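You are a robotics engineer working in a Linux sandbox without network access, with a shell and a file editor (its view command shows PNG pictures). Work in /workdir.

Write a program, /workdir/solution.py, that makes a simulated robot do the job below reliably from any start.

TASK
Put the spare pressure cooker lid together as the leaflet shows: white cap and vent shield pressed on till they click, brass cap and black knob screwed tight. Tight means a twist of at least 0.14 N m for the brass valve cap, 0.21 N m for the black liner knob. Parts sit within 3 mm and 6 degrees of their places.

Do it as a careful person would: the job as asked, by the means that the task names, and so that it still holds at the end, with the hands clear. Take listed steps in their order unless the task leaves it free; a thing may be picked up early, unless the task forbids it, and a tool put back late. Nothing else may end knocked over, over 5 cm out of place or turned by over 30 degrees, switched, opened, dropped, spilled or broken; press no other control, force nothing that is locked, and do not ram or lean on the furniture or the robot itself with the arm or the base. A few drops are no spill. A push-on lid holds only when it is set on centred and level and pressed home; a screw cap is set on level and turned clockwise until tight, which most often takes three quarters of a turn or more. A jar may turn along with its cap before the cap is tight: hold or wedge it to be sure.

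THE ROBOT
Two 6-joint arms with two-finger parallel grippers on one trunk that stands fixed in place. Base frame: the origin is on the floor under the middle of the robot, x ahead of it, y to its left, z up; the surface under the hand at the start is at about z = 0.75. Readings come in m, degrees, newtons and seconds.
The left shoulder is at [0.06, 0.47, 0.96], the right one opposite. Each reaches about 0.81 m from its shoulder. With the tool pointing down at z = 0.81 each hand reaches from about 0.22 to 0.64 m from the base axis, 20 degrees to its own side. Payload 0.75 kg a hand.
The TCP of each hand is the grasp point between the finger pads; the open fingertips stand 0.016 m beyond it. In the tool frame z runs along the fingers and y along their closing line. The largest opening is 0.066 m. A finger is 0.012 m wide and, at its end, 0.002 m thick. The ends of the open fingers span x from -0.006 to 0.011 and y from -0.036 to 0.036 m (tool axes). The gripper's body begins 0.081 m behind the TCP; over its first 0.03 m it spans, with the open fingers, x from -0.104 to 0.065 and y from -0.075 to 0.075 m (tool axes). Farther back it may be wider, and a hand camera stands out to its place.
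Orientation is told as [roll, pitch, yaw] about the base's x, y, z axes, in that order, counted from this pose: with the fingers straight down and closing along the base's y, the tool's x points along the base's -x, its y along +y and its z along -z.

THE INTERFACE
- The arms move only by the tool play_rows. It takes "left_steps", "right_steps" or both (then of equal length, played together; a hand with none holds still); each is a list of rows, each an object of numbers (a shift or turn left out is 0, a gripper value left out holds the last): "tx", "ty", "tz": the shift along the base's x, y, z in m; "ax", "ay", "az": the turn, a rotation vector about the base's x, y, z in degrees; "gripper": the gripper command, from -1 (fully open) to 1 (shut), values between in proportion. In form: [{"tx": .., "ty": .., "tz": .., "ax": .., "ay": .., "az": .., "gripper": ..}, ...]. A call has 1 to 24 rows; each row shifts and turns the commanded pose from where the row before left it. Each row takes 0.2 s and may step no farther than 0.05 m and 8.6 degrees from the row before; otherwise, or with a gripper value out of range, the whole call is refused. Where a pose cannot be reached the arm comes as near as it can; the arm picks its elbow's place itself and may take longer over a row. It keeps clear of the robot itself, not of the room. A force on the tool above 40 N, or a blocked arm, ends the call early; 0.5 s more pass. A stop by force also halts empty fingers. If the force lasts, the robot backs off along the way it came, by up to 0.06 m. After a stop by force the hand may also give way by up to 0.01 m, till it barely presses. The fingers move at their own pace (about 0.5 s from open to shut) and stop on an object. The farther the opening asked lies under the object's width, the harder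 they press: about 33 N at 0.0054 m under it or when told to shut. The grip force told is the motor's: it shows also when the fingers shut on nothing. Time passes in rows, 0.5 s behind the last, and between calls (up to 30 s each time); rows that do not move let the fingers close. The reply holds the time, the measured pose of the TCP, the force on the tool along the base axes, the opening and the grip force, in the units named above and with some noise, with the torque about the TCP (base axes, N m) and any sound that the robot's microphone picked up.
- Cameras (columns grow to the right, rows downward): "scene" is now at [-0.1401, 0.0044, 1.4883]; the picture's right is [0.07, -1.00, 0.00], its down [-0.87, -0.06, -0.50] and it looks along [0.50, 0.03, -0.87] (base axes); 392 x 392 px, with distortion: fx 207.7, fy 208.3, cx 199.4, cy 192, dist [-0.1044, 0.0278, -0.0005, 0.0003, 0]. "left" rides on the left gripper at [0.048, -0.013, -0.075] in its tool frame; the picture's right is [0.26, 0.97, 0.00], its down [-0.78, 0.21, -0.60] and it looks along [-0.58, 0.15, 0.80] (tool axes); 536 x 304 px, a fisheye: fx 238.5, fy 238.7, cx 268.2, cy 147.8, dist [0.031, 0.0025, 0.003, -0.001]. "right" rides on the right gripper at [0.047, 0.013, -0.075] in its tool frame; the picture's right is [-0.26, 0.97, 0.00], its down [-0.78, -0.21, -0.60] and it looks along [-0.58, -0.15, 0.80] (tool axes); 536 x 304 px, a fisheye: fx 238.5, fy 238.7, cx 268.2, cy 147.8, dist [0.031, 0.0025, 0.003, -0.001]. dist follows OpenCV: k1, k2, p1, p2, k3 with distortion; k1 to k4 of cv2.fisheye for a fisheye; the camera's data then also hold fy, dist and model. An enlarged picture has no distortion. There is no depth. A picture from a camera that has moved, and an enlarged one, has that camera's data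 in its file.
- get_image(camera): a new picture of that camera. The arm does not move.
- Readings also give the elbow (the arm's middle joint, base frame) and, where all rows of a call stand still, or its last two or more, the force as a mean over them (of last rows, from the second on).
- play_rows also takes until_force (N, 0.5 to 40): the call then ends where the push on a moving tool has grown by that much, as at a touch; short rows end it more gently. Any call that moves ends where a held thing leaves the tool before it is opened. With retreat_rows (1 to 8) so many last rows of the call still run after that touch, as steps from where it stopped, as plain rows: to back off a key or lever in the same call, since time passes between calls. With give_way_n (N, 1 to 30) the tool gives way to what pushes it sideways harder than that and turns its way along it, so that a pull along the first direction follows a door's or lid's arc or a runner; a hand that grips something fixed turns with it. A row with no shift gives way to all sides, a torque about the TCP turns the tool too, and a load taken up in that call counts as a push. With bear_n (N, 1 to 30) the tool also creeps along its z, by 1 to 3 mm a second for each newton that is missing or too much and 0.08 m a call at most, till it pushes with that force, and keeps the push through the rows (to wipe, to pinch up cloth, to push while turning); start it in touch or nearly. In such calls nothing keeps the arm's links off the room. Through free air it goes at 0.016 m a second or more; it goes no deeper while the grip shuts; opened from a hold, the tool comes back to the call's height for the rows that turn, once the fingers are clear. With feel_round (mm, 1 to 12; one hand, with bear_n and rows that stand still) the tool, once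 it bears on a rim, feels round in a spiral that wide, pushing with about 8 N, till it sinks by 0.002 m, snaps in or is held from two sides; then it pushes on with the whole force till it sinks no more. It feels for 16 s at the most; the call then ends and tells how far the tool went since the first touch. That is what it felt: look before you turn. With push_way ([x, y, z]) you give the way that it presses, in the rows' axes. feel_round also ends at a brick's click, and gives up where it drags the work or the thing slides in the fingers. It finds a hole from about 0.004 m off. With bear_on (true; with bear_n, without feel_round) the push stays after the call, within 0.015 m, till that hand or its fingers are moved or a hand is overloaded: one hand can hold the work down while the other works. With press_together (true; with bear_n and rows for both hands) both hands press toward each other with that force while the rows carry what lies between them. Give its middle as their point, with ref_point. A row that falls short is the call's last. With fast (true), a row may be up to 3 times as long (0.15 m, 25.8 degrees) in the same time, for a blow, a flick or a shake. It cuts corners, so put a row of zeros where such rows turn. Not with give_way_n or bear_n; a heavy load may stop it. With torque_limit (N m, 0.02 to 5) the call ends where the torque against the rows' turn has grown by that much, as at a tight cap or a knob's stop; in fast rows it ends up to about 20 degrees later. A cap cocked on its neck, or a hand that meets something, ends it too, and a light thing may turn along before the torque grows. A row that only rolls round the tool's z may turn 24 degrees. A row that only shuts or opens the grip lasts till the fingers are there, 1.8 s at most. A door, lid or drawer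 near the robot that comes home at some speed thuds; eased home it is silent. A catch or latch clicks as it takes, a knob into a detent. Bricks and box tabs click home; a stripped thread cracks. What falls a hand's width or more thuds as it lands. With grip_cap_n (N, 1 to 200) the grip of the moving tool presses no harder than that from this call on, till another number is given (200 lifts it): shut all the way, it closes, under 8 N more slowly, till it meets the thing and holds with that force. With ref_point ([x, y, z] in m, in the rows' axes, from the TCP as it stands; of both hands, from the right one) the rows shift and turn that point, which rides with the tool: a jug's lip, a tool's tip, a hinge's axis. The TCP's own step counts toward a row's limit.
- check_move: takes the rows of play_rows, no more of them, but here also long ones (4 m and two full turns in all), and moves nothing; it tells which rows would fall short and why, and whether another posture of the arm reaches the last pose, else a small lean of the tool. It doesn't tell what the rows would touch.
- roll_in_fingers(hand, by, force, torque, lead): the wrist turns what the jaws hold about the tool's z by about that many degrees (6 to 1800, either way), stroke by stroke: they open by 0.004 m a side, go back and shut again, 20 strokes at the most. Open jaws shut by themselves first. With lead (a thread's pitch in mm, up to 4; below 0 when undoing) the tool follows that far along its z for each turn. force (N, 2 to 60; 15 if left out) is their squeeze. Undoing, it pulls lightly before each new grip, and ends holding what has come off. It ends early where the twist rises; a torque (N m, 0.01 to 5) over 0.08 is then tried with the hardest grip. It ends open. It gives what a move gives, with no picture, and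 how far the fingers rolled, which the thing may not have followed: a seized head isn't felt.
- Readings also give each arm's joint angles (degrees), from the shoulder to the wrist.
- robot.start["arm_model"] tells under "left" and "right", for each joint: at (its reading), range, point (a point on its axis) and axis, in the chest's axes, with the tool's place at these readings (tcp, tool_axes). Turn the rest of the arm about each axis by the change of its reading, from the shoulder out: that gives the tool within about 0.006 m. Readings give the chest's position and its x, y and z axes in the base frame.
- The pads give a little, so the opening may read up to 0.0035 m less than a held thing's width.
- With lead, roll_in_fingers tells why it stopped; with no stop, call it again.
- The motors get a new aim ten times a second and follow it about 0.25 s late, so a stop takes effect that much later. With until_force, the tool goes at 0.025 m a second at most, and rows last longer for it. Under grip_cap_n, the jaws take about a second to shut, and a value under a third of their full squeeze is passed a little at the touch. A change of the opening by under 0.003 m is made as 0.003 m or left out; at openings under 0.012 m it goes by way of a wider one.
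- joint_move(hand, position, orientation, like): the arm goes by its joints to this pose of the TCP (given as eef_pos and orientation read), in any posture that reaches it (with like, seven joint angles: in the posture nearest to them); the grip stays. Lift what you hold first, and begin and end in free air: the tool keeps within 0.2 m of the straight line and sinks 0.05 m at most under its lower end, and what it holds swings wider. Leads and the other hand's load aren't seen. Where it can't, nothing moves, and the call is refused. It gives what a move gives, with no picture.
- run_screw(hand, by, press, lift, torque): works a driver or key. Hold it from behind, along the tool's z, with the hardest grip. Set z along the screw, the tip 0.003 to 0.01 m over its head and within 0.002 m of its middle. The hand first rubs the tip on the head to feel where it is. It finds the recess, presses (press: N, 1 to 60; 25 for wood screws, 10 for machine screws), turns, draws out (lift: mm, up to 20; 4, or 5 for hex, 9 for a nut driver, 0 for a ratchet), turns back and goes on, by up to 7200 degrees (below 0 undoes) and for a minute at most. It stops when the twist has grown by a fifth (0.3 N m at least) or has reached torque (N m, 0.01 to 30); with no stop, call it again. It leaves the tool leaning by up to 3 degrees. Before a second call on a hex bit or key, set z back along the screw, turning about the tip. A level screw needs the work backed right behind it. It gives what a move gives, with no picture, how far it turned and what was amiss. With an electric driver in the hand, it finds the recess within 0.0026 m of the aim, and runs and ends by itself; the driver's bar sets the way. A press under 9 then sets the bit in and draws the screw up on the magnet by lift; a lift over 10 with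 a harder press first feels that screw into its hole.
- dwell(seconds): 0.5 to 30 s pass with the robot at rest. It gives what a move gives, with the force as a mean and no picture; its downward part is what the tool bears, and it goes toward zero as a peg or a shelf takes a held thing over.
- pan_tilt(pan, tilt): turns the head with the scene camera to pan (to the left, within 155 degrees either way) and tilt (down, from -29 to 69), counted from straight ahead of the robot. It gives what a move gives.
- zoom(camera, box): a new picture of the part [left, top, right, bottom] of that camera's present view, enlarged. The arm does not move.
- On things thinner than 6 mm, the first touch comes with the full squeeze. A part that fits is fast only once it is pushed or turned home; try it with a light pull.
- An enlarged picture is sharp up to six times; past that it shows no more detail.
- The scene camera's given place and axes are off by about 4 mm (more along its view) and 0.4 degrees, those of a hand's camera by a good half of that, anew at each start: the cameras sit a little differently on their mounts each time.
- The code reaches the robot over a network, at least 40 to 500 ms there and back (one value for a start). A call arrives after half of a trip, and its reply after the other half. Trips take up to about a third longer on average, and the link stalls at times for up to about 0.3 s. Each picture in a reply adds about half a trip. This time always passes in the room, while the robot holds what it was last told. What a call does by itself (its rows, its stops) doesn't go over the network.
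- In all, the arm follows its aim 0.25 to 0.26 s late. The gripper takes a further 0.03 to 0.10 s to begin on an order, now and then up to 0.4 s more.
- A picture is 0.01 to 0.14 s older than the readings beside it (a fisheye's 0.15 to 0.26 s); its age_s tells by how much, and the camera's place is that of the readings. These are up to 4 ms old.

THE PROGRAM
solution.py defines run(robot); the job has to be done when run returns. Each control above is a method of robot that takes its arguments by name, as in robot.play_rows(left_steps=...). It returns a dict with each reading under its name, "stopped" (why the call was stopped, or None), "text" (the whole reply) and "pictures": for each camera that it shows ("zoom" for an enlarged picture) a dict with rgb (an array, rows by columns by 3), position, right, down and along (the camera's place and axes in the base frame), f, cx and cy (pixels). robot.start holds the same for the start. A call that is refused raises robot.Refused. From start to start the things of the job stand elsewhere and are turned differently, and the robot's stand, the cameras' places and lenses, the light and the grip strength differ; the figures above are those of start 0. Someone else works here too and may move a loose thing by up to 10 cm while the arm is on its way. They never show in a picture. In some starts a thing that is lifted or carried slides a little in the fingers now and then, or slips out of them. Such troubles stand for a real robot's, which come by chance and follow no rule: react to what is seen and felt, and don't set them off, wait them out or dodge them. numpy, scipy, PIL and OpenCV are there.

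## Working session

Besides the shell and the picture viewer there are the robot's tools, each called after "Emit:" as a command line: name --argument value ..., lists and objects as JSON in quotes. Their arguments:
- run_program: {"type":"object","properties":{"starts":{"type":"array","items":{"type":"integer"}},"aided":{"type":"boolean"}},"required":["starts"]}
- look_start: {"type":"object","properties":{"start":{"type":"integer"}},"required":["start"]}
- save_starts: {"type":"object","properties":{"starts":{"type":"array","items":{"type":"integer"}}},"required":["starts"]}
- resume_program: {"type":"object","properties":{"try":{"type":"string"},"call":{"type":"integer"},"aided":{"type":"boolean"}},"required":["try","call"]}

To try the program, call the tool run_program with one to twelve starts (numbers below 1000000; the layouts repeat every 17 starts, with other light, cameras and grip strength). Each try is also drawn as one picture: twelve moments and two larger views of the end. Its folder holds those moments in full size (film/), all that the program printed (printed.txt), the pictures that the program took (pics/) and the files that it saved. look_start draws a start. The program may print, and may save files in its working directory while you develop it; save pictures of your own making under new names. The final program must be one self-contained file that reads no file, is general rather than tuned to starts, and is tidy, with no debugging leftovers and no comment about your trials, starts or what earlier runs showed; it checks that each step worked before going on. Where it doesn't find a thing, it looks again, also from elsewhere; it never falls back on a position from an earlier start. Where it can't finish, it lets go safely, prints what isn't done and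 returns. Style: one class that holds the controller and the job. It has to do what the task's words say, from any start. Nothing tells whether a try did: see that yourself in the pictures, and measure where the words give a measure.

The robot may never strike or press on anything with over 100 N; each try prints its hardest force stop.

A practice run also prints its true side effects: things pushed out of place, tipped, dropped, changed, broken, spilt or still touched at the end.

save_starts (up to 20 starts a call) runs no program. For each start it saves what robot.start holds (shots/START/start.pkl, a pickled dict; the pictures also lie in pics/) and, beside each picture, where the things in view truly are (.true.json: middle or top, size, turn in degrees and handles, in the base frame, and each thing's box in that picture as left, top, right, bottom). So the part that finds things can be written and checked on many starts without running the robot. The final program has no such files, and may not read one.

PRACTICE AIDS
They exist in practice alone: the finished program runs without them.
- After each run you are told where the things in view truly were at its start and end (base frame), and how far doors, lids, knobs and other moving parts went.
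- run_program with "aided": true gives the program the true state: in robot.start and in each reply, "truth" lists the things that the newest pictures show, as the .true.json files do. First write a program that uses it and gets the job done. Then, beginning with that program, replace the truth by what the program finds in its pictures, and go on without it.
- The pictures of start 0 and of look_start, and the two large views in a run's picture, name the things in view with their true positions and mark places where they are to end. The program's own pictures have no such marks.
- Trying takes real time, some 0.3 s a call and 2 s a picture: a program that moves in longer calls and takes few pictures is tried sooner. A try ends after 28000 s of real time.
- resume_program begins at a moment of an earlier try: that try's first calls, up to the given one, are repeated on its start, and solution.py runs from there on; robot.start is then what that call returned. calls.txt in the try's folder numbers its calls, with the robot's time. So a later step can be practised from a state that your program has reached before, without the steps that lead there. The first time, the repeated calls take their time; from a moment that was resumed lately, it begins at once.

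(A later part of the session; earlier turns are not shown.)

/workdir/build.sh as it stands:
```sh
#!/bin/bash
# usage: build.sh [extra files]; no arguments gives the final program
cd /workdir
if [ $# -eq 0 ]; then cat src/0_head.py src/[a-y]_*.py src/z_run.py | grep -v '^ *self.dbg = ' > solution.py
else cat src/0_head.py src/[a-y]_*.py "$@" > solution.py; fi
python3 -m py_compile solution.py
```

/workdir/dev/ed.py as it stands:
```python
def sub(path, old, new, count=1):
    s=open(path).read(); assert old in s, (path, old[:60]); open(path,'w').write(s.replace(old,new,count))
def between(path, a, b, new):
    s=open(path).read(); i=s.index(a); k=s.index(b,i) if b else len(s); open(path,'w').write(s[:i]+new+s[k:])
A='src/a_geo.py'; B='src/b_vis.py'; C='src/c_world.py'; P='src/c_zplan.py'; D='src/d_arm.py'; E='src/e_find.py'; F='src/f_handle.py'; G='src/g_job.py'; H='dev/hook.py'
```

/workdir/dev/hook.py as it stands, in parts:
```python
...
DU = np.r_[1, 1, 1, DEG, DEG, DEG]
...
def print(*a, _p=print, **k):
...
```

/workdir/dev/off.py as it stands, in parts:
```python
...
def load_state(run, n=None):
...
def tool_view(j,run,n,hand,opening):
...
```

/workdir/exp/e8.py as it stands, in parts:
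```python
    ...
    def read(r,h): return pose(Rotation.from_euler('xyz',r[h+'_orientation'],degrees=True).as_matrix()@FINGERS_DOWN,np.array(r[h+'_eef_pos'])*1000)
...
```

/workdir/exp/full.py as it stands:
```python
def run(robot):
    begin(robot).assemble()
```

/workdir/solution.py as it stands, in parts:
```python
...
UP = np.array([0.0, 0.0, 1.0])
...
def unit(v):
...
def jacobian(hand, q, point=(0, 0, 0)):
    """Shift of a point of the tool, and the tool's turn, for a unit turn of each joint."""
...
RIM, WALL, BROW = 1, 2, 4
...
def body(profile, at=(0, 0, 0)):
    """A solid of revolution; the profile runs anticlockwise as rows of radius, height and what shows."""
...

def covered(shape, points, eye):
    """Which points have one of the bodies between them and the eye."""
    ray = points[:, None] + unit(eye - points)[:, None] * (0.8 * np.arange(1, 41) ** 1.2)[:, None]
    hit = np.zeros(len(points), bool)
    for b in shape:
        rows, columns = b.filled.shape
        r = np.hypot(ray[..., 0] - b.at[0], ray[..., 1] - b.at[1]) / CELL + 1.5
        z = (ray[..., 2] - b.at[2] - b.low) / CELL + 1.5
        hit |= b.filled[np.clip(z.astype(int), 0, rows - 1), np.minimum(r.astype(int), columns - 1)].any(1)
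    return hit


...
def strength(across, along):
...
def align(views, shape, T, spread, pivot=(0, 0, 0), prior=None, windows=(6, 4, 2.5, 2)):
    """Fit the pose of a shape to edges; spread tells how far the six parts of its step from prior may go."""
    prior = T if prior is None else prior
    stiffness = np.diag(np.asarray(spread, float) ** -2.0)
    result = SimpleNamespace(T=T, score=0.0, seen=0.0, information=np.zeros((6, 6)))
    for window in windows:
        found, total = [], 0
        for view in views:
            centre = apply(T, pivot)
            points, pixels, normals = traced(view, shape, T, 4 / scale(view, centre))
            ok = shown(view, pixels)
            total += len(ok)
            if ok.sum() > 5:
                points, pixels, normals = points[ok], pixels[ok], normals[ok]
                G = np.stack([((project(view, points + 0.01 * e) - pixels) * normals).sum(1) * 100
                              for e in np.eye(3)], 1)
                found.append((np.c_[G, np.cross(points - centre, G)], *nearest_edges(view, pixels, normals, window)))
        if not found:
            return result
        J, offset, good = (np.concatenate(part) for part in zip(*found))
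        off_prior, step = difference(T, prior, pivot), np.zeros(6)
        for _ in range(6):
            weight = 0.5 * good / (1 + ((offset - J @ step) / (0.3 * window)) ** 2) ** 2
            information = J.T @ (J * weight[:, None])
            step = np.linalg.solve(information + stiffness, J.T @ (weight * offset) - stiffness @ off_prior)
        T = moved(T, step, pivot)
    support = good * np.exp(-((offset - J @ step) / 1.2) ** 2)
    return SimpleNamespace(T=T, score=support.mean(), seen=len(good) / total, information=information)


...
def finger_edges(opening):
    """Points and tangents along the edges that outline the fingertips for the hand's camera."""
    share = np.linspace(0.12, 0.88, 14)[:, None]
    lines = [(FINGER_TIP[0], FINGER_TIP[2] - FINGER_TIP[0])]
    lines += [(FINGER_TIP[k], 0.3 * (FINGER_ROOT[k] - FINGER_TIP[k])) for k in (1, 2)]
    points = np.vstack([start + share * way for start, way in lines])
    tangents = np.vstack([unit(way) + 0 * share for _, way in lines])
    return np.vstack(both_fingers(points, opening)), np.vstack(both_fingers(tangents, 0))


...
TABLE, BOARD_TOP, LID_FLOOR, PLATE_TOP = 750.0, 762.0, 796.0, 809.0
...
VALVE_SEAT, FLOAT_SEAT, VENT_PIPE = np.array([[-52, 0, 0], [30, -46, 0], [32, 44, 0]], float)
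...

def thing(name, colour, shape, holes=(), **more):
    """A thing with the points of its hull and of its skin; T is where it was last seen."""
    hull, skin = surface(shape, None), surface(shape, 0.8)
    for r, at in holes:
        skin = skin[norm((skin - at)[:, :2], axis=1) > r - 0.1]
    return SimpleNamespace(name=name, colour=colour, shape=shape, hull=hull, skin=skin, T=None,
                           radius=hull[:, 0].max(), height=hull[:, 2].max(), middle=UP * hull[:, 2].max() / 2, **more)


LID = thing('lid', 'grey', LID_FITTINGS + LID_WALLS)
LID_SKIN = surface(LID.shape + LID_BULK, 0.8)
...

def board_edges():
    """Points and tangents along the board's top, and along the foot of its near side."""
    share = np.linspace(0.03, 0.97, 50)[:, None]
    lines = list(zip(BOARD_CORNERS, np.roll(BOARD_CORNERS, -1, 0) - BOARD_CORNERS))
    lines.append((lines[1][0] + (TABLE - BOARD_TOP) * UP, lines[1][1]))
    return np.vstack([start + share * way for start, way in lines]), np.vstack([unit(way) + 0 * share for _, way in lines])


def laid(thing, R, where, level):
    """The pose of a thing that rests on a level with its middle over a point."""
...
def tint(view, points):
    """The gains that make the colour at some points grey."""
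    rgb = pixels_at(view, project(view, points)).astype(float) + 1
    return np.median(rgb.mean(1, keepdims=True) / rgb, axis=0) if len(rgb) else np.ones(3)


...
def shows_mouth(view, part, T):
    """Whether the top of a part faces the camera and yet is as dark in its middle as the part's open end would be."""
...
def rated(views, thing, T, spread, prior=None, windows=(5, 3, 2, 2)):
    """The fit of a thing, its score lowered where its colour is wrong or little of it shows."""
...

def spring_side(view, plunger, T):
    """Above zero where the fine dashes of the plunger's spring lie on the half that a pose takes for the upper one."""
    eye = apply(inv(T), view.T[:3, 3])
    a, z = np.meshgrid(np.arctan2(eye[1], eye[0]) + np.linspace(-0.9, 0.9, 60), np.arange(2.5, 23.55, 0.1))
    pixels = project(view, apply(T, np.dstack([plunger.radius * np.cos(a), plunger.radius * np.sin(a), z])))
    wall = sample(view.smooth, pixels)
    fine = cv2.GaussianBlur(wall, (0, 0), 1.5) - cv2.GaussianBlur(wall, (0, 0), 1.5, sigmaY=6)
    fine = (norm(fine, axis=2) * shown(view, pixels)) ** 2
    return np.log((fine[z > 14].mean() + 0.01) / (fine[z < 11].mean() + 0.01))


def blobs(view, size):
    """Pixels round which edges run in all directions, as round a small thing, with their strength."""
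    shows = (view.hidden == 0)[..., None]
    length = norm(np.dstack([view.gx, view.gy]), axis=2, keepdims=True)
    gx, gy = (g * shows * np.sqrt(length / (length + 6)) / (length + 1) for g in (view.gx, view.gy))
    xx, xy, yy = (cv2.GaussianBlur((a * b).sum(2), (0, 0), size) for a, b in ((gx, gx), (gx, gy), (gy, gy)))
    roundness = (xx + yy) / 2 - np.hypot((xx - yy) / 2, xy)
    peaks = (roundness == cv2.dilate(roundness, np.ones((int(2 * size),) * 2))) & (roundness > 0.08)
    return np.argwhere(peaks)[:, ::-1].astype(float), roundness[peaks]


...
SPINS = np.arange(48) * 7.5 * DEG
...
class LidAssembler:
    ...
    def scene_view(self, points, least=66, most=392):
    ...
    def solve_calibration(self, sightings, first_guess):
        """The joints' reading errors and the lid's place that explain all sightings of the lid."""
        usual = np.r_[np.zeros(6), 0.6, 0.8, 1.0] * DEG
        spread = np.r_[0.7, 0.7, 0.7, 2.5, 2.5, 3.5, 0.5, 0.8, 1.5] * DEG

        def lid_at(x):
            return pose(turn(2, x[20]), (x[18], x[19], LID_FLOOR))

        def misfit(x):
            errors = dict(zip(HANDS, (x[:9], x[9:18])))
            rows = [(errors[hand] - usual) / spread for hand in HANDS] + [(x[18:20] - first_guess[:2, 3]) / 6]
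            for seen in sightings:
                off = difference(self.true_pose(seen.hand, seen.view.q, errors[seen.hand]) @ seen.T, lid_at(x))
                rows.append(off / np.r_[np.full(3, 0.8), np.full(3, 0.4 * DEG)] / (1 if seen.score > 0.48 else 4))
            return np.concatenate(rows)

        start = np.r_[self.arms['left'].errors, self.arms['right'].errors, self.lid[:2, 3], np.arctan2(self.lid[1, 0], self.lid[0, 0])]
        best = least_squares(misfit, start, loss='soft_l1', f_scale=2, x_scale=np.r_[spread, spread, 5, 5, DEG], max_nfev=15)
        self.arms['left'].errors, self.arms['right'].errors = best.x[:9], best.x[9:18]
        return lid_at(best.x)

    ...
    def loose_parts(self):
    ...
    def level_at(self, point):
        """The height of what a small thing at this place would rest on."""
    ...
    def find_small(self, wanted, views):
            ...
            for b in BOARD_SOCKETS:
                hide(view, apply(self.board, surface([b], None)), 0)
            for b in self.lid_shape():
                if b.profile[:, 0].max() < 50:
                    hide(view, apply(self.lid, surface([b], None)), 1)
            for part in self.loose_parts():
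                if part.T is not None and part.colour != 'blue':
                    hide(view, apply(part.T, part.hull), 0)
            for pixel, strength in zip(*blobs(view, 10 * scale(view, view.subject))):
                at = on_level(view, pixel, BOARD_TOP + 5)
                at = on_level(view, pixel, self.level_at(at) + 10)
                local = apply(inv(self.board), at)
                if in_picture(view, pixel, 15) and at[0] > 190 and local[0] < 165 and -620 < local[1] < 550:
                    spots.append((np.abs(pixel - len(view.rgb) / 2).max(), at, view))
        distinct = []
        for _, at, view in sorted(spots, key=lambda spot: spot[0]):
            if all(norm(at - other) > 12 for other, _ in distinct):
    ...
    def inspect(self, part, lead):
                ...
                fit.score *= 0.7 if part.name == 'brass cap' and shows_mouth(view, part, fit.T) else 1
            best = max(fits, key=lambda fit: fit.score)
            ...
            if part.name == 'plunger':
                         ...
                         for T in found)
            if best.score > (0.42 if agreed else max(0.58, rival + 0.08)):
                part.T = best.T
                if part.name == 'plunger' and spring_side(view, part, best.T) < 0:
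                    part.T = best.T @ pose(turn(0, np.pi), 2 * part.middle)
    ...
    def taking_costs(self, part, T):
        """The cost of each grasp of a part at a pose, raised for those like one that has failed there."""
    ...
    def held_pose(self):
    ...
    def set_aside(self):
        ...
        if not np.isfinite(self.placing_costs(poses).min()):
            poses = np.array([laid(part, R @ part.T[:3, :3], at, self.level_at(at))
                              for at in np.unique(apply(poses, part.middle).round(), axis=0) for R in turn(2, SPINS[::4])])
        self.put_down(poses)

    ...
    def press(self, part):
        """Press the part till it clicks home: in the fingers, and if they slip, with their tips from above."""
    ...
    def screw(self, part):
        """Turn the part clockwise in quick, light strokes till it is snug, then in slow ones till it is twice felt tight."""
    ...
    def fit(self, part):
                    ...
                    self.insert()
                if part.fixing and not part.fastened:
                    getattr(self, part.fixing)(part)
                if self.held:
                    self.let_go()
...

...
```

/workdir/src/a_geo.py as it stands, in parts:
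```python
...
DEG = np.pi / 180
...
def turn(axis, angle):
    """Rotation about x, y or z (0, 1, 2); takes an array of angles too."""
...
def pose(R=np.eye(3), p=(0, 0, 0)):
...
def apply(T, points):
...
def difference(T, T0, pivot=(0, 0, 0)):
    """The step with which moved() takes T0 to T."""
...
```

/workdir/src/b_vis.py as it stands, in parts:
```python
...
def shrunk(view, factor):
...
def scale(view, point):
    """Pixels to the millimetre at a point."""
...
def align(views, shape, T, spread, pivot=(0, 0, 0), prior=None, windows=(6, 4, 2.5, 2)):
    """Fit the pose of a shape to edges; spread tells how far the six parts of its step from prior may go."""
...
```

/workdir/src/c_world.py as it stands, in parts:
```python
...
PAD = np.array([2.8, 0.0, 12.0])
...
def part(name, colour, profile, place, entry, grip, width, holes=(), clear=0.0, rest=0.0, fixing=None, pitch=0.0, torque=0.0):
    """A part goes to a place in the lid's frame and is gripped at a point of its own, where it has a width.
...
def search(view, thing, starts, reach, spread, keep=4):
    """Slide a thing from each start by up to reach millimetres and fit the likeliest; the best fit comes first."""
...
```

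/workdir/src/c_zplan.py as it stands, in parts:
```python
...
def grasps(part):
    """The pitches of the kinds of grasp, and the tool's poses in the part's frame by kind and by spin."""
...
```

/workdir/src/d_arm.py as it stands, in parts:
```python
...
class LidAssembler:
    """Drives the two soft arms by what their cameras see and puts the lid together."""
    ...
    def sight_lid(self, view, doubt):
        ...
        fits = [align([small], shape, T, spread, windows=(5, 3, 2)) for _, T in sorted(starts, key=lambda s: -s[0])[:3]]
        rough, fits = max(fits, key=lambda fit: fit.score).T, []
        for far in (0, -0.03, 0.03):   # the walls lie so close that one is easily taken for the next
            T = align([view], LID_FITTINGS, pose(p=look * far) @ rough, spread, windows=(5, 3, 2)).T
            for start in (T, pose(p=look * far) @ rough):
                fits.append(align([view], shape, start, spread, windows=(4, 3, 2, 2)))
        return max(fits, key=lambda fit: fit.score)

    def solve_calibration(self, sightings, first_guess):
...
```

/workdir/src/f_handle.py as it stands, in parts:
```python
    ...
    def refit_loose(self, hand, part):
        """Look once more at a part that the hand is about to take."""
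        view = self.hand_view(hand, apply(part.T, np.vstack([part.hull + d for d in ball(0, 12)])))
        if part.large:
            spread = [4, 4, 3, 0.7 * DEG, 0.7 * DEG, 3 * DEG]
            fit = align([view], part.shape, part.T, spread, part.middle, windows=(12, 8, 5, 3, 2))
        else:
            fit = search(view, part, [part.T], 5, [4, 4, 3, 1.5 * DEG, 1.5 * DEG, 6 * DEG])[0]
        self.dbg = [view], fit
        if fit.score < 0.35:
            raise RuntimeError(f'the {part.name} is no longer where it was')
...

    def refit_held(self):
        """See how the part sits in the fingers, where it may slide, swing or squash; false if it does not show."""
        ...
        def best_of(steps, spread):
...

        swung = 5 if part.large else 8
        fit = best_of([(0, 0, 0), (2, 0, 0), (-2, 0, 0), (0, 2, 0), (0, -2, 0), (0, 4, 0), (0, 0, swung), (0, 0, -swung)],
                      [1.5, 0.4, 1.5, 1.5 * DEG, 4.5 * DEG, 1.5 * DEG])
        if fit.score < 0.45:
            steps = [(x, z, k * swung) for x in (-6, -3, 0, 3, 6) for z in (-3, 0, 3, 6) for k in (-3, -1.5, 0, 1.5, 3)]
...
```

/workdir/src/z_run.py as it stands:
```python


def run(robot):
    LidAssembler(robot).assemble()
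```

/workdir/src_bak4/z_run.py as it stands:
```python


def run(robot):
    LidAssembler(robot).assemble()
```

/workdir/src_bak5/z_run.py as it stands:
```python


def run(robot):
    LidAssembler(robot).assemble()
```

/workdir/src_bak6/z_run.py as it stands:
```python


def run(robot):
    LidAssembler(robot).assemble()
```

View /workdir/tmp/m.jpg

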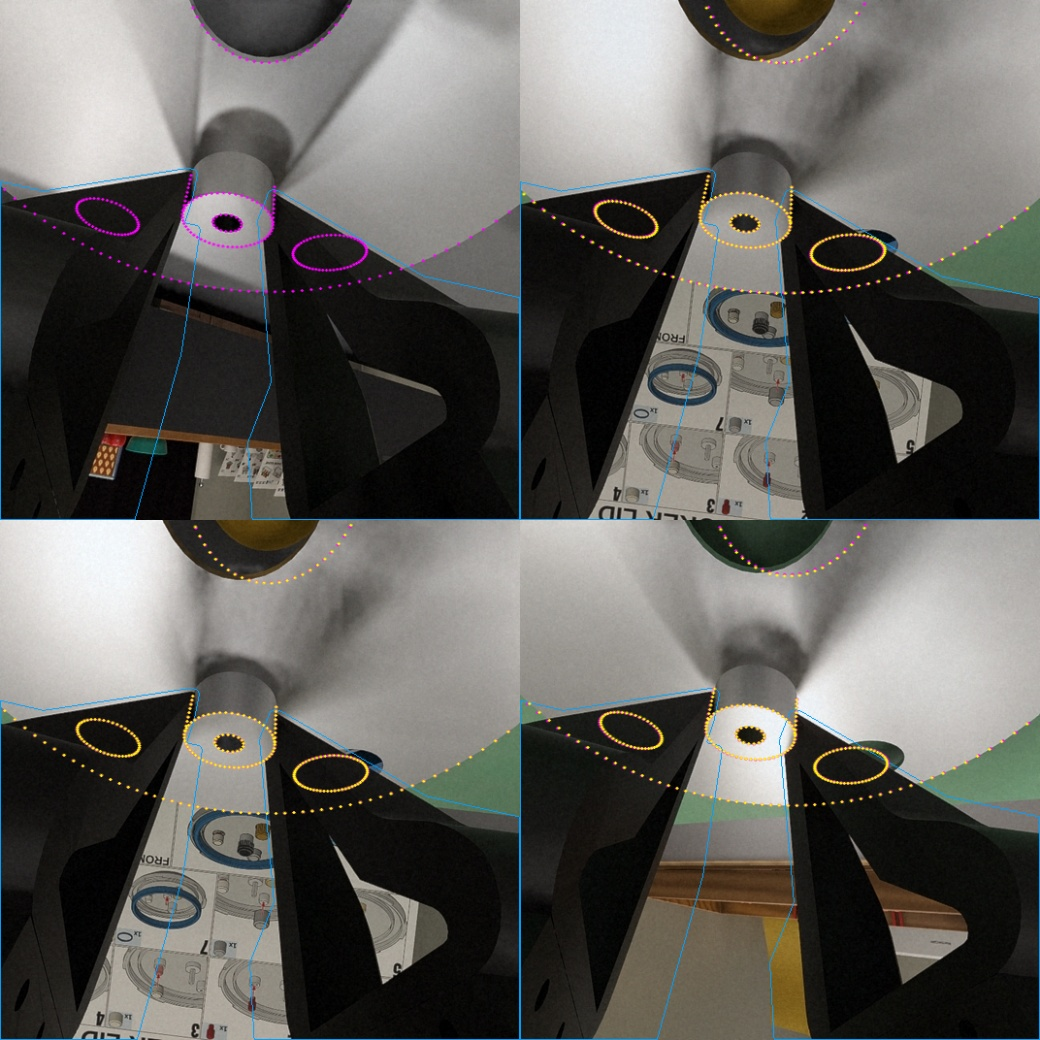

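```bash
cd /workdir && cat > /tmp/e3.py <<'EOF'
exec(open('dev/ed.py').read())
between(F, "        if part.large:\n            spread = [4, 4, 3, 0.7", "        self.dbg = [view], fit\n        if fit.score < 0.35", '''        if part.large:
            spread = [4, 4, 3, 0.7 * DEG, 0.7 * DEG, 3 * DEG]
            fit = align([view], part.shape, part.T, spread, part.middle, windows=(12, 8, 5, 3, 2))
        else:   # in the hand's shadow its colour tells little, so only its edges are rated
            spread, view = [4, 4, 3, 1.5 * DEG, 1.5 * DEG, 6 * DEG], shrunk(view, 5 / scale(view, part.T[:3, 3]))
            fit = align([view], part.shape, search(view, part, [part.T], 5, spread)[0].T, spread, part.middle, part.T, (2,))
''')
sub(F, '''        swung = 5 if part.large else 8
        fit = best_of([(0, 0, 0), (2, 0, 0), (-2, 0, 0), (0, 2, 0), (0, -2, 0), (0, 4, 0), (0, 0, swung), (0, 0, -swung)],
                      [1.5, 0.4, 1.5, 1.5 * DEG, 4.5 * DEG, 1.5 * DEG])
''', '''        swung, spread = 5 if part.large else 8, [1.5, 0.4, 1.5, 1.5 * DEG, 4.5 * DEG, 1.5 * DEG]
        fit = best_of([(0, 0, 0), (2, 0, 0), (-2, 0, 0), (0, 2, 0), (0, -2, 0), (0, 4, 0), (0, 0, swung), (0, 0, -swung)],
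                      spread)
''')
sub(F, '''key=lambda fit: fit.score)
        self.dbg = [view], fit
        if fit.score > 0.25:''', '''key=lambda fit: fit.score)
        if part.keyed:   # it may also have spun about its hub
            other = max((align([view], part.shape, T, spread, pivot, windows=(8, 5, 3, 2, 2))
                         for T in fit.T @ pose(turn(2, np.arange(-30, 31, 3) * DEG))), key=lambda fit: fit.score)
            fit = other if other.score > fit.score + 0.04 else fit
        self.dbg = [view], fit
        if fit.score > 0.25:''')
EOF
python3 /tmp/e3.py; ./build.sh dev/hook.py exp/full.py; cat > tmp/h4.py <<'EOF'
exec(open('/workdir/dev/off.py').read())
run='041_start132'
j=load_state(run,560); pl=j.parts[6]
pitch,holds=grasps(pl); k=np.argmin(abs(pitch-25*DEG))
j.opening=lambda h:25.
for n in (565,569,574,586,652):
    v=tool_view(j,run,n,'left',25.)
    if n==565:
        w=tool_view(j,run,n,'left',25.); w.T=inv(w.tool)@w.T; w=shrunk(w,6/scale(w,PAD))
        best=max((align([w],pl.shape,inv(g),[1.5,.4,1.5,1.5*DEG,4.5*DEG,3*DEG],apply(g,PAD),None,(8,5,3,2,2)) for g in holds[k]),key=lambda f:f.score)
        j.held=SimpleNamespace(hand='left',part=pl,grasp=inv(best.T))
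    j.hand_view=lambda *a:v; j.held_pose=lambda:np.eye(4)
    g=j.held.grasp; t=time.time(); LidAssembler.refit_held.__closure__[1].cell_contents(j) if 0 else j.refit_held()
    print(n,round(j.dbg[1].score,2),(difference(inv(j.held.grasp),inv(g),apply(g,PAD))/DU).round(1),round(time.time()-t,1))
j=load_state('041_start119',169); sh=j.parts[4]; j.held=None
for n in (173,175,193):
    v=tool_view(j,'041_start119',n,'right',40.); j.hand_view=lambda *a:v
    try: j.refit_loose('right',sh)
    except RuntimeError as e: print(e)
    print(n,j.dbg[1].score,sh.T[:3,3])
for run,n,k,h in (('041_start129',94,0,'right'),):
    j=load_state(run,n); j.held=None; v=tool_view(j,run,n,h,28.); j.hand_view=lambda *a:v
    try: j.refit_loose(h,j.parts[k])
    except RuntimeError as e: print(e)
    print(n,j.dbg[1].score)
EOF
cd tmp; python3 h4.py
```

```text
565 0.74 [ 0.  -0.  -0.1  0.   0.  -0. ] 0.5
569 0.75 [-0.3  0.2  0.3 -2.3 -0.7 -5.7] 0.5
574 0.75 [ 0.  0. -0. -0. -0. -0.] 0.5
586 0.75 [ 0.   0.   0.   0.1  0.8 -0.3] 0.5
652 0.78 [ 1.3  0.   2.5 -0.3  0.5 -0.5] 0.5
173 0.6758840564383447 [ 350.73 -236.    777.56]
175 0.620952739787272 [ 350.85 -236.12  777.61]
193 0.5279256746013763 [ 349.79 -236.77  777.21]
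the red float is no longer where it was
94 0.05930526288035551
```

```bash
cd /workdir && ./build.sh && cat > tmp/lint.py <<'EOF'
import ast,re,collections
src=open('/workdir/solution.py').read(); t=ast.parse(src)
loads=collections.Counter(n.id for n in ast.walk(t) if isinstance(n,ast.Name) and isinstance(n.ctx,ast.Load))
attrs=collections.Counter(n.attr for n in ast.walk(t) if isinstance(n,ast.Attribute) and isinstance(n.ctx,ast.Load))
for n in t.body:
    names=[n.name] if isinstance(n,(ast.FunctionDef,ast.ClassDef)) else [x.id for x in ast.walk(n) if isinstance(x,ast.Name) and isinstance(x.ctx,ast.Store) and x.id.isupper()] if isinstance(n,ast.Assign) else [a.asname or a.name for a in n.names] if isinstance(n,(ast.Import,ast.ImportFrom)) else []
    for k in names:
        if not loads[k]: print('unused',k)
    if isinstance(n,ast.ClassDef):
        for m in n.body:
            if isinstance(m,ast.FunctionDef) and not attrs[m.name]: print('unused method',m.name)
for f in ast.walk(t):
    if isinstance(f,ast.FunctionDef):
        st={x.id for x in ast.walk(f) if isinstance(x,ast.Name) and isinstance(x.ctx,ast.Store)}|{a.arg for a in f.args.args}
        ld={x.id for x in ast.walk(f) if isinstance(x,ast.Name) and isinstance(x.ctx,ast.Load)}
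        for k in st-ld-{'_','self'}: print('unused local',f.name,k)
sets={n.attr for n in ast.walk(t) if isinstance(n,ast.Attribute) and isinstance(n.ctx,ast.Store)}|{k.arg for n in ast.walk(t) if isinstance(n,ast.Call) and getattr(n.func,'id','') in('SimpleNamespace','thing') for k in n.keywords if k.arg}
print('attrs never read',[a for a in sets if not attrs[a]])
L=[len(l) for l in src.splitlines()]; print(len(L),'lines; longest',sorted(L)[-5:],'over 120:',sum(l>120 for l in L))
print(re.findall(r'.*(?:dbg|open\(|pickle|truth|TODO).*',src))
EOF
python3 tmp/lint.py; awk 'length>120{print NR": "$0}' solution.py
```

```text
unused method __init__
unused method press
unused method screw
unused run
unused local find_small strength
attrs never read ['information']
1901 lines; longest [126, 126, 128, 133, 135] over 120: 29
['        """Let each hand look at the lid from several postures, to learn how its readings differ from the truth."""']
149:                 a = np.linspace(0, 2 * np.pi, int(2 * np.pi * r / (spacing or min(r / 4 + 0.1, 12))) + 1, endpoint=False)
424:     body([(0, 0, 0), (12, 0, WALL), (12, 10, RIM), (3.95, 10, WALL), (3.95, 36.3, BROW), (3.15, 37.1, RIM), (0, 37.1, 0)]),
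445: def part(name, colour, profile, place, entry, grip, width, holes=(), clear=0.0, rest=0.0, fixing=None, pitch=0.0, torque=0.0):
451:     return thing(name, colour, shape, holes, place=np.array(place, float), clear=max(clear, entry), entry=entry, rest=rest,
464:              [(7.6, 0, RIM), (10.25, 0, RIM | WALL), (10.25, 13, RIM), (8, 15, RIM), (0, 15, 0), (0, 11, 0), (6.5, 11, 0),
471:              [(10, 0, RIM), (13.5, 0, RIM | WALL), (13.5, 27, RIM), (7, 28.5, BROW), (0, 29, 0), (0, 24, 0), (9.4, 24, 0),
475:              [(10, 0, RIM), (13, 0, RIM | WALL), (13, 22, RIM), (10, 25, RIM), (0, 25, 0), (0, 16, 0), (9, 16, 0), (9, 1, RIM)],
478:              [(93.9, 0, RIM), (104.2, 0, RIM | WALL), (104.2, 17.5, RIM), (102.2, 20, RIM), (95, 20, RIM), (93.9, 16.1, RIM)],
494:     return np.vstack([start + share * way for start, way in lines]), np.vstack([unit(way) + 0 * share for _, way in lines])
689:     short = np.maximum(4 * sin + 5 * cos + 1.4 - part.width / 2, 0) / np.maximum(sin, 0.6) * (sin > 0.6) * (not part.large)
1004:             J = jacobian(hand, q, apply(inv(tools[k]), self.lid[:3, 3])) / np.r_[np.ones(3), np.full(3, 0.5 * DEG)][:, None]
1050:         start = np.r_[self.arms['left'].errors, self.arms['right'].errors, self.lid[:2, 3], np.arctan2(self.lid[1, 0], self.lid[0, 0])]
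1051:         best = least_squares(misfit, start, loss='soft_l1', f_scale=2, x_scale=np.r_[spread, spread, 5, 5, DEG], max_nfev=15)
1100:         self.gains['scene'] = tint(self.scene_view(field), [(x, y, TABLE) for x in (240, 280) for y in range(-300, 301, 20)])
1116:         slid = [slid_level(overview, thing.shape, T, thing.middle, int(reach * scale(overview, T[:3, 3]))) for T in starts]
1257:             fits += [rated([shrunk(view, 5 / scale(view, centre))], part, T, [4, 4, 3, tilt, tilt, 5 * DEG], windows=(9, 6, 4, 2, 2))
1265:             agreed = any(abs(T[:3, 2] @ best.T[:3, 2]) > 0.95 if part.name == 'plunger' else T[:3, 2] @ best.T[:3, 2] > 0.95
1383:         """The first move on the cheapest way to the part's place, if need be by way of a stage; None if there is no way."""
1388:         costs[1] += np.where(pitch > -1 * DEG, ((pitch - 25 * DEG) / (30 * DEG)) ** 2, 0.7 if part.large else np.inf)[:, None]
1396:             costs += [self.taking_costs(part, T) + 0.4 * sum(norm(T[:2, 3] - used[:2]) < 40 for used in part.used_stages)
1415:         outline_of = {other.name: apply(other.T, other.hull)[:, :2] for other in self.loose_parts() if other.T is not None}
1429:             fit = align([view], part.shape, search(view, part, [part.T], 5, spread)[0].T, spread, part.middle, part.T, (2,))
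1453:         fit = best_of([(0, 0, 0), (2, 0, 0), (-2, 0, 0), (0, 2, 0), (0, -2, 0), (0, 4, 0), (0, 0, swung), (0, 0, -swung)],
1481:                 fit = align([view], shape, self.lid, [0.8, 0.8, 0.3, 0.1 * DEG, 0.1 * DEG, 0.4 * DEG], windows=(6, 4, 2, 2))
1490:         fit = max((align([view], shape, T, spread, pivot, self.lid, (5, 3, 2, 2)) for T in starts), key=lambda fit: fit.score)
1614:                               for at in np.unique(apply(poses, part.middle).round(), axis=0) for R in turn(2, SPINS[::4])])
1696:             T = pose(p=np.clip(start[:3, 3] - self.held_pose()[:3, 3], -1, 1) * (0.8, 0.8, 0)) @ T   # keeps the push straight
1745:         """Turn on in small steps, over which the fingers may slip; true if the twist was felt to pass the part's torque."""
1778:         """Turn the part clockwise in quick, light strokes till it is snug, then in slow ones till it is twice felt tight."""
```

```bash
cd /workdir && cp solution.py tmp/before_tidy.py && cat > /tmp/e4.py <<'EOF'
exec(open('dev/ed.py').read())
sub(B, '''                a = np.linspace(0, 2 * np.pi, int(2 * np.pi * r / (spacing or min(r / 4 + 0.1, 12))) + 1, endpoint=False)
''', '''                count = int(2 * np.pi * r / (spacing or min(r / 4 + 0.1, 12))) + 1
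                a = np.linspace(0, 2 * np.pi, count, endpoint=False)
''')
sub(B, '''    result = SimpleNamespace(T=T, score=0.0, seen=0.0, information=np.zeros((6, 6)))
''', '''    no_fit = SimpleNamespace(T=T, score=0.0, seen=0.0)
''')
sub(B, '            return result\n', '            return no_fit\n')
sub(B, ', seen=len(good) / total, information=information)', ', seen=len(good) / total)')
sub(B, "(np.concatenate(part) for part in zip(*found))", "(np.concatenate(column) for column in zip(*found))")
sub(C, '''(3.95, 36.3, BROW), (3.15, 37.1, RIM), (0, 37.1, 0)]),''', '''(3.95, 36.3, BROW), (3.15, 37.1, RIM),
          (0, 37.1, 0)]),''')
between(C, "def part(name, colour", "def board_edges", '''def new_part(name, colour, profile, place, entry, grip, width, holes=(), clear=0.0, rest=0.0,
             fixing=None, pitch=0.0, torque=0.0):
    """A part goes to a place in the lid's frame and is gripped at a point of its own, where it has a width.

    Over its place, it is clear of everything at the height clear, enters its seat at entry, and is set down at rest.
    """
    shape = [body(profile)] + [body([(r, 0, 0), (r + 0.3, 0, 0), (r + 0.3, 3, 0), (r, 3, RIM)], at) for r, at in holes]
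    return new_thing(name, colour, shape, holes, place=np.array(place, float), clear=max(clear, entry), entry=entry,
                     rest=rest, grip=np.array(grip, float), width=width, keyed=bool(holes), large=profile[1][0] > 50,
                     fixing=fixing, pitch=pitch, torque=torque, turned=0.0, fastened=False, fitted=False,
                     leads=[], failed_grasps=[], used_stages=[])


def leaflet_parts():
    """The parts in the order in which the leaflet fits them."""
    return [
        new_part('red float', 'red',
                 [(0, 0, 0), (4, 0, WALL | BROW), (4, 10.2, 0), (6.2, 10.2, WALL | BROW), (6.2, 22.4, BROW),
                  (5.1, 24, RIM), (0, 24, 0)],
                 place=FLOAT_SEAT + 3.3 * UP, entry=10.7, grip=(0, 0, 18.5), width=12.4),
        new_part('white cap', 'grey',
                 [(7.6, 0, RIM), (10.25, 0, RIM | WALL), (10.25, 13, RIM), (8, 15, RIM), (0, 15, 0), (0, 11, 0),
                  (6.5, 11, 0), (6.5, 1, RIM)],
                 place=FLOAT_SEAT + 19.5 * UP, entry=8, grip=(0, 0, 7.8), width=20.5, rest=1.5, fixing='press'),
        new_part('plunger', 'brass',
                 [(0, 0, 0), (3.6, 0, RIM), (5, 1.7, WALL | BROW), (5, 25, RIM), (4.05, 26, RIM), (0, 26, 0)],
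                 place=VALVE_SEAT + 2 * UP, entry=12, grip=(0, 0, 21.5), width=10),
        new_part('brass cap', 'brass',
                 [(10, 0, RIM), (13.5, 0, RIM | WALL), (13.5, 27, RIM), (7, 28.5, BROW), (0, 29, 0), (0, 24, 0),
                  (9.4, 24, 0), (9.4, 1, 0)],
                 place=VALVE_SEAT + 6 * UP, entry=8, grip=(0, 0, 17), width=27, clear=22, rest=4.5,
                 fixing='screw', pitch=1.5, torque=0.14),
        new_part('vent shield', 'grey',
                 [(10, 0, RIM), (13, 0, RIM | WALL), (13, 22, RIM), (10, 25, RIM), (0, 25, 0), (0, 16, 0), (9, 16, 0),
                  (9, 1, RIM)],
                 place=VENT_PIPE + 2.5 * UP, entry=13.5, grip=(0, 0, 14), width=26, rest=1.5, fixing='press'),
        new_part('sealing ring', 'blue',
                 [(93.9, 0, RIM), (104.2, 0, RIM | WALL), (104.2, 17.5, RIM), (102.2, 20, RIM), (95, 20, RIM),
                  (93.9, 16.1, RIM)],
                 place=(0, 0, 2), entry=11, grip=(0, 99, 15), width=10.3, rest=3),
        new_part('liner plate', 'grey',
                 [(4.2, 0, 0), (84.6, 0, 0), (84.6, 3, RIM), (13.1, 3, WALL), (13.1, 18, RIM), (4.2, 18, RIM)],
                 place=(0, 0, 10), entry=27, grip=(0, 0, 11.5), width=26.2,
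                 holes=[(14.8, VALVE_SEAT), (11.8, FLOAT_SEAT), (14.3, VENT_PIPE)]),
        new_part('black knob', 'black',
                 [(4.9, 0, RIM), (16, 0, RIM | WALL), (16, 17, RIM), (12, 21, RIM), (0, 21, 0), (0, 15, 0),
                  (4.3, 15, 0), (4.3, 1, 0)],
                 place=(0, 0, 28), entry=9.6, grip=(0, 0, 10.5), width=32, rest=7,
                 fixing='screw', pitch=1.25, torque=0.21)]


''')
sub(C, "def thing(name,", "def new_thing(name,")
sub(C, "LID = thing(", "LID = new_thing(")
sub(C, '''    return np.vstack([start + share * way for start, way in lines]), np.vstack([unit(way) + 0 * share for _, way in lines])
''', '''    return along_lines(lines, share)
''')
sub(C, '''    points = np.vstack([start + share * way for start, way in lines])
    tangents = np.vstack([unit(way) + 0 * share for _, way in lines])
    return''', '''    points, tangents = along_lines(lines, share)
    return''')
sub(B, '''def covered(shape''', '''def along_lines(lines, shares):
    """Points and tangents at a column of shares along lines, each given by its start and its way."""
    return (np.vstack([start + shares * way for start, way in lines]),
            np.vstack([unit(way) + 0 * shares for _, way in lines]))


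def covered(shape''')
sub(C, "as round a small thing, with their strength.", "as round a small thing.")
sub(C, ".astype(float), roundness[peaks]", ".astype(float)")
sub(E, "for pixel, strength in zip(*blobs(view, 10 * scale(view, view.subject))):", "for pixel in blobs(view, 10 * scale(view, view.subject)):")
sub(P, '''    short = np.maximum(4 * sin + 5 * cos + 1.4 - part.width / 2, 0) / np.maximum(sin, 0.6) * (sin > 0.6) * (not part.large)
''', '''    short = np.maximum(4 * sin + 5 * cos + 1.4 - part.width / 2, 0) / np.maximum(sin, 0.6)
    short *= (sin > 0.6) & (not part.large)
''')
sub(D, '''            J = jacobian(hand, q, apply(inv(tools[k]), self.lid[:3, 3])) / np.r_[np.ones(3), np.full(3, 0.5 * DEG)][:, None]
''', '''            J = jacobian(hand, q, apply(inv(tools[k]), self.lid[:3, 3]))
            J[3:] /= 0.5 * DEG
''')
between(D, "        start = np.r_[self.arms['left'].errors", "        self.arms['left'].errors, self.arms['right'].errors = best", '''        yaw = np.arctan2(self.lid[1, 0], self.lid[0, 0])
        start = np.r_[self.arms['left'].errors, self.arms['right'].errors, self.lid[:2, 3], yaw]
        best = least_squares(misfit, start, loss='soft_l1', f_scale=2, x_scale=np.r_[spread, spread, 5, 5, DEG],
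                             max_nfev=15)
''')
sub(E, '''        self.gains['scene'] = tint(self.scene_view(field), [(x, y, TABLE) for x in (240, 280) for y in range(-300, 301, 20)])
''', '''        bare_table = [(x, y, TABLE) for x in (240, 280) for y in range(-300, 301, 20)]
        self.gains['scene'] = tint(self.scene_view(field), bare_table)
''')
sub(E, '''int(reach * scale(overview, T[:3, 3]))) for T in starts]''', '''int(reach * scale(overview, T[:3, 3])))
                for T in starts]''')
between(E, "            fits += [rated([shrunk(view, 5", "                part.T = best.T\n", '''            fine = shrunk(view, 5 / scale(view, centre))
            fits += [rated([fine], part, T, [4, 4, 3, tilt, tilt, 5 * DEG], windows=(9, 6, 4, 2, 2)) for T in found]
            for fit in fits:   # by its outline alone, the brass cap's mouth is easily taken for its dome
                fit.score *= 0.7 if part.name == 'brass cap' and shows_mouth(view, part, fit.T) else 1
            best = max(fits, key=lambda fit: fit.score)
            rival = max([fit.score for fit in fits if alignment(part, fit.T, best.T) < 0.9], default=0)
            agreed = any(alignment(part, T, best.T) > 0.95 for T in found)
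            if best.score > (0.42 if agreed else max(0.58, rival + 0.08)):
''')
sub(C, '''def spring_side(''', '''def alignment(part, T, other):
    """The cosine between a part's axes at two poses; the plunger's outline is much the same either way round."""
    cosine = T[:3, 2] @ other[:3, 2]
    return abs(cosine) if part.name == 'plunger' else cosine


def spring_side(''')
sub(F, '''"""The first move on the cheapest way to the part's place, if need be by way of a stage; None if there is no way."""''',
 '''"""The first move on the cheapest way to the part's place, if need be over stages; None if there is no way."""''')
sub(F, '''        costs[1] += np.where(pitch > -1 * DEG, ((pitch - 25 * DEG) / (30 * DEG)) ** 2, 0.7 if part.large else np.inf)[:, None]
''', '''        blind = 0.7 if part.large else np.inf   # pitched the other way, the camera does not see the seat
        costs[1] += np.where(pitch > -1 * DEG, ((pitch - 25 * DEG) / (30 * DEG)) ** 2, blind)[:, None]
''')
sub(F, '''            costs += [self.taking_costs(part, T) + 0.4 * sum(norm(T[:2, 3] - used[:2]) < 40 for used in part.used_stages)
                      for T in stages]
''', '''            for T in stages:
                visits = sum(norm(T[:2, 3] - used[:2]) < 40 for used in part.used_stages)
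                costs.append(self.taking_costs(part, T) + 0.4 * visits)
''')
sub(F, '''[:, :2] for other in self.loose_parts() if other.T is not None}''', '''[:, :2]
                      for other in self.loose_parts() if other.T is not None}''')
sub(F, '''            fit = align([view], part.shape, search(view, part, [part.T], 5, spread)[0].T, spread, part.middle, part.T, (2,))
''', '''            near = search(view, part, [part.T], 5, spread)[0].T
            fit = align([view], part.shape, near, spread, part.middle, part.T, (2,))
''')
sub(F, '''        fit = best_of([(0, 0, 0), (2, 0, 0), (-2, 0, 0), (0, 2, 0), (0, -2, 0), (0, 4, 0), (0, 0, swung), (0, 0, -swung)],
                      spread)
''', '''        steps = [(0, 0, 0), (2, 0, 0), (-2, 0, 0), (0, 2, 0), (0, -2, 0), (0, 4, 0), (0, 0, swung), (0, 0, -swung)]
        fit = best_of(steps, spread)
''')
sub(F, '''                fit = align([view], shape, self.lid, [0.8, 0.8, 0.3, 0.1 * DEG, 0.1 * DEG, 0.4 * DEG], windows=(6, 4, 2, 2))
''', '''                spread = [0.8, 0.8, 0.3, 0.1 * DEG, 0.1 * DEG, 0.4 * DEG]
                fit = align([view], shape, self.lid, spread, windows=(6, 4, 2, 2))
''')
sub(F, '''        fit = max((align([view], shape, T, spread, pivot, self.lid, (5, 3, 2, 2)) for T in starts), key=lambda fit: fit.score)
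''', '''        fits = [align([view], shape, T, spread, pivot, self.lid, (5, 3, 2, 2)) for T in starts]
        fit = max(fits, key=lambda fit: fit.score)
''')
sub(F, '''            poses = np.array([laid(part, R @ part.T[:3, :3], at, self.level_at(at))
                              for at in np.unique(apply(poses, part.middle).round(), axis=0) for R in turn(2, SPINS[::4])])
''', '''            places = np.unique(apply(poses, part.middle).round(), axis=0)
            poses = np.array([laid(part, R @ part.T[:3, :3], at, self.level_at(at))
                              for at in places for R in turn(2, SPINS[::4])])
''')
sub(G, '''            T = pose(p=np.clip(start[:3, 3] - self.held_pose()[:3, 3], -1, 1) * (0.8, 0.8, 0)) @ T   # keeps the push straight
''', '''            strayed = np.clip(self.held_pose()[:3, 3] - start[:3, 3], -1, 1)
            T = pose(p=strayed * (-0.8, -0.8, 0)) @ T   # keeps the push straight
''')
sub(G, '''"""Turn on in small steps, over which the fingers may slip; true if the twist was felt to pass the part's torque."""''',
 '''"""Turn on in small steps, over which the fingers may slip; true if the twist passed the part's torque."""''')
sub(G, '''"""Turn the part clockwise in quick, light strokes till it is snug, then in slow ones till it is twice felt tight."""''',
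 '''"""Turn the part in quick, light strokes till it is snug, then in slow ones till it is twice felt tight."""''')
sub(G, '''                if part.fixing and not part.fastened:
                    getattr(self, part.fixing)(part)
''', '''                if part.fixing == 'press' and not part.fastened:
                    self.press(part)
                if part.fixing == 'screw' and not part.fastened:
                    self.screw(part)
''')
EOF
python3 /tmp/e4.py && ./build.sh && python3 tmp/lint.py; awk 'length>120{print NR": "$0}' solution.py; cat > tmp/same.py <<'EOF'
import numpy as np, pickle
a={};b={}
exec(open('/workdir/tmp/before_tidy.py').read(),a); exec(open('/workdir/solution.py').read(),b)
for p,q in zip(a['leaflet_parts'](),b['leaflet_parts']()):
    for k,v in vars(p).items():
        w=getattr(q,k)
        if k=='shape': assert all(np.array_equal(x.profile,y.profile) and np.array_equal(x.at,y.at) for x,y in zip(v,w))
        else: assert np.array_equal(v,w),(p.name,k)
    assert all(np.array_equal(x,y) for x,y in zip(a['grasps'](p),b['grasps'](q)))
for f,args in (('board_edges',()),('finger_edges',(30,))): assert all(np.array_equal(x,y) for x,y in zip(a[f](*args),b[f](*args)))
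assert np.array_equal(a['LID_SKIN'],b['LID_SKIN']); print('same')
EOF
python3 tmp/same.py
```

```text
unused method __init__
unused run
attrs never read []
1934 lines; longest [120, 120, 120, 120, 120] over 120: 0
['        """Let each hand look at the lid from several postures, to learn how its readings differ from the truth."""']
same
```

```bash
cd /workdir && python3 - <<'EOF'
import symtable,builtins,ast
src=open('solution.py').read(); g={}; exec(src,g)
def walk(t):
    for s in t.get_symbols():
        if s.is_global() and s.is_referenced() and s.get_name() not in g and not hasattr(builtins,s.get_name()): print('undefined',t.get_name(),s.get_name())
    for c in t.get_children(): walk(c)
walk(symtable.symtable(src,'s','exec'))
t=ast.parse(src); C=g['LidAssembler']
stored={n.attr for n in ast.walk(t) if isinstance(n,ast.Attribute) and isinstance(n.ctx,ast.Store)}
print('self attrs undefined',{n.attr for n in ast.walk(t) if isinstance(n,ast.Attribute) and getattr(n.value,'id','')=='self' and n.attr not in stored and not hasattr(C,n.attr)})
EOF
md5sum solution.py; python3 -c "print([(s,s%17) for s in range(1003,1020)])"
```

```text
undefined top x
undefined top y
undefined top z
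undefined top half
self attrs undefined set()
a9a6557cd7b9322a27cab1aa5186a51a  solution.py
[(1003, 0), (1004, 1), (1005, 2), (1006, 3), (1007, 4), (1008, 5), (1009, 6), (1010, 7), (1011, 8), (1012, 9), (1013, 10), (1014, 11), (1015, 12), (1016, 13), (1017, 14), (1018, 15), (1019, 16)]
```

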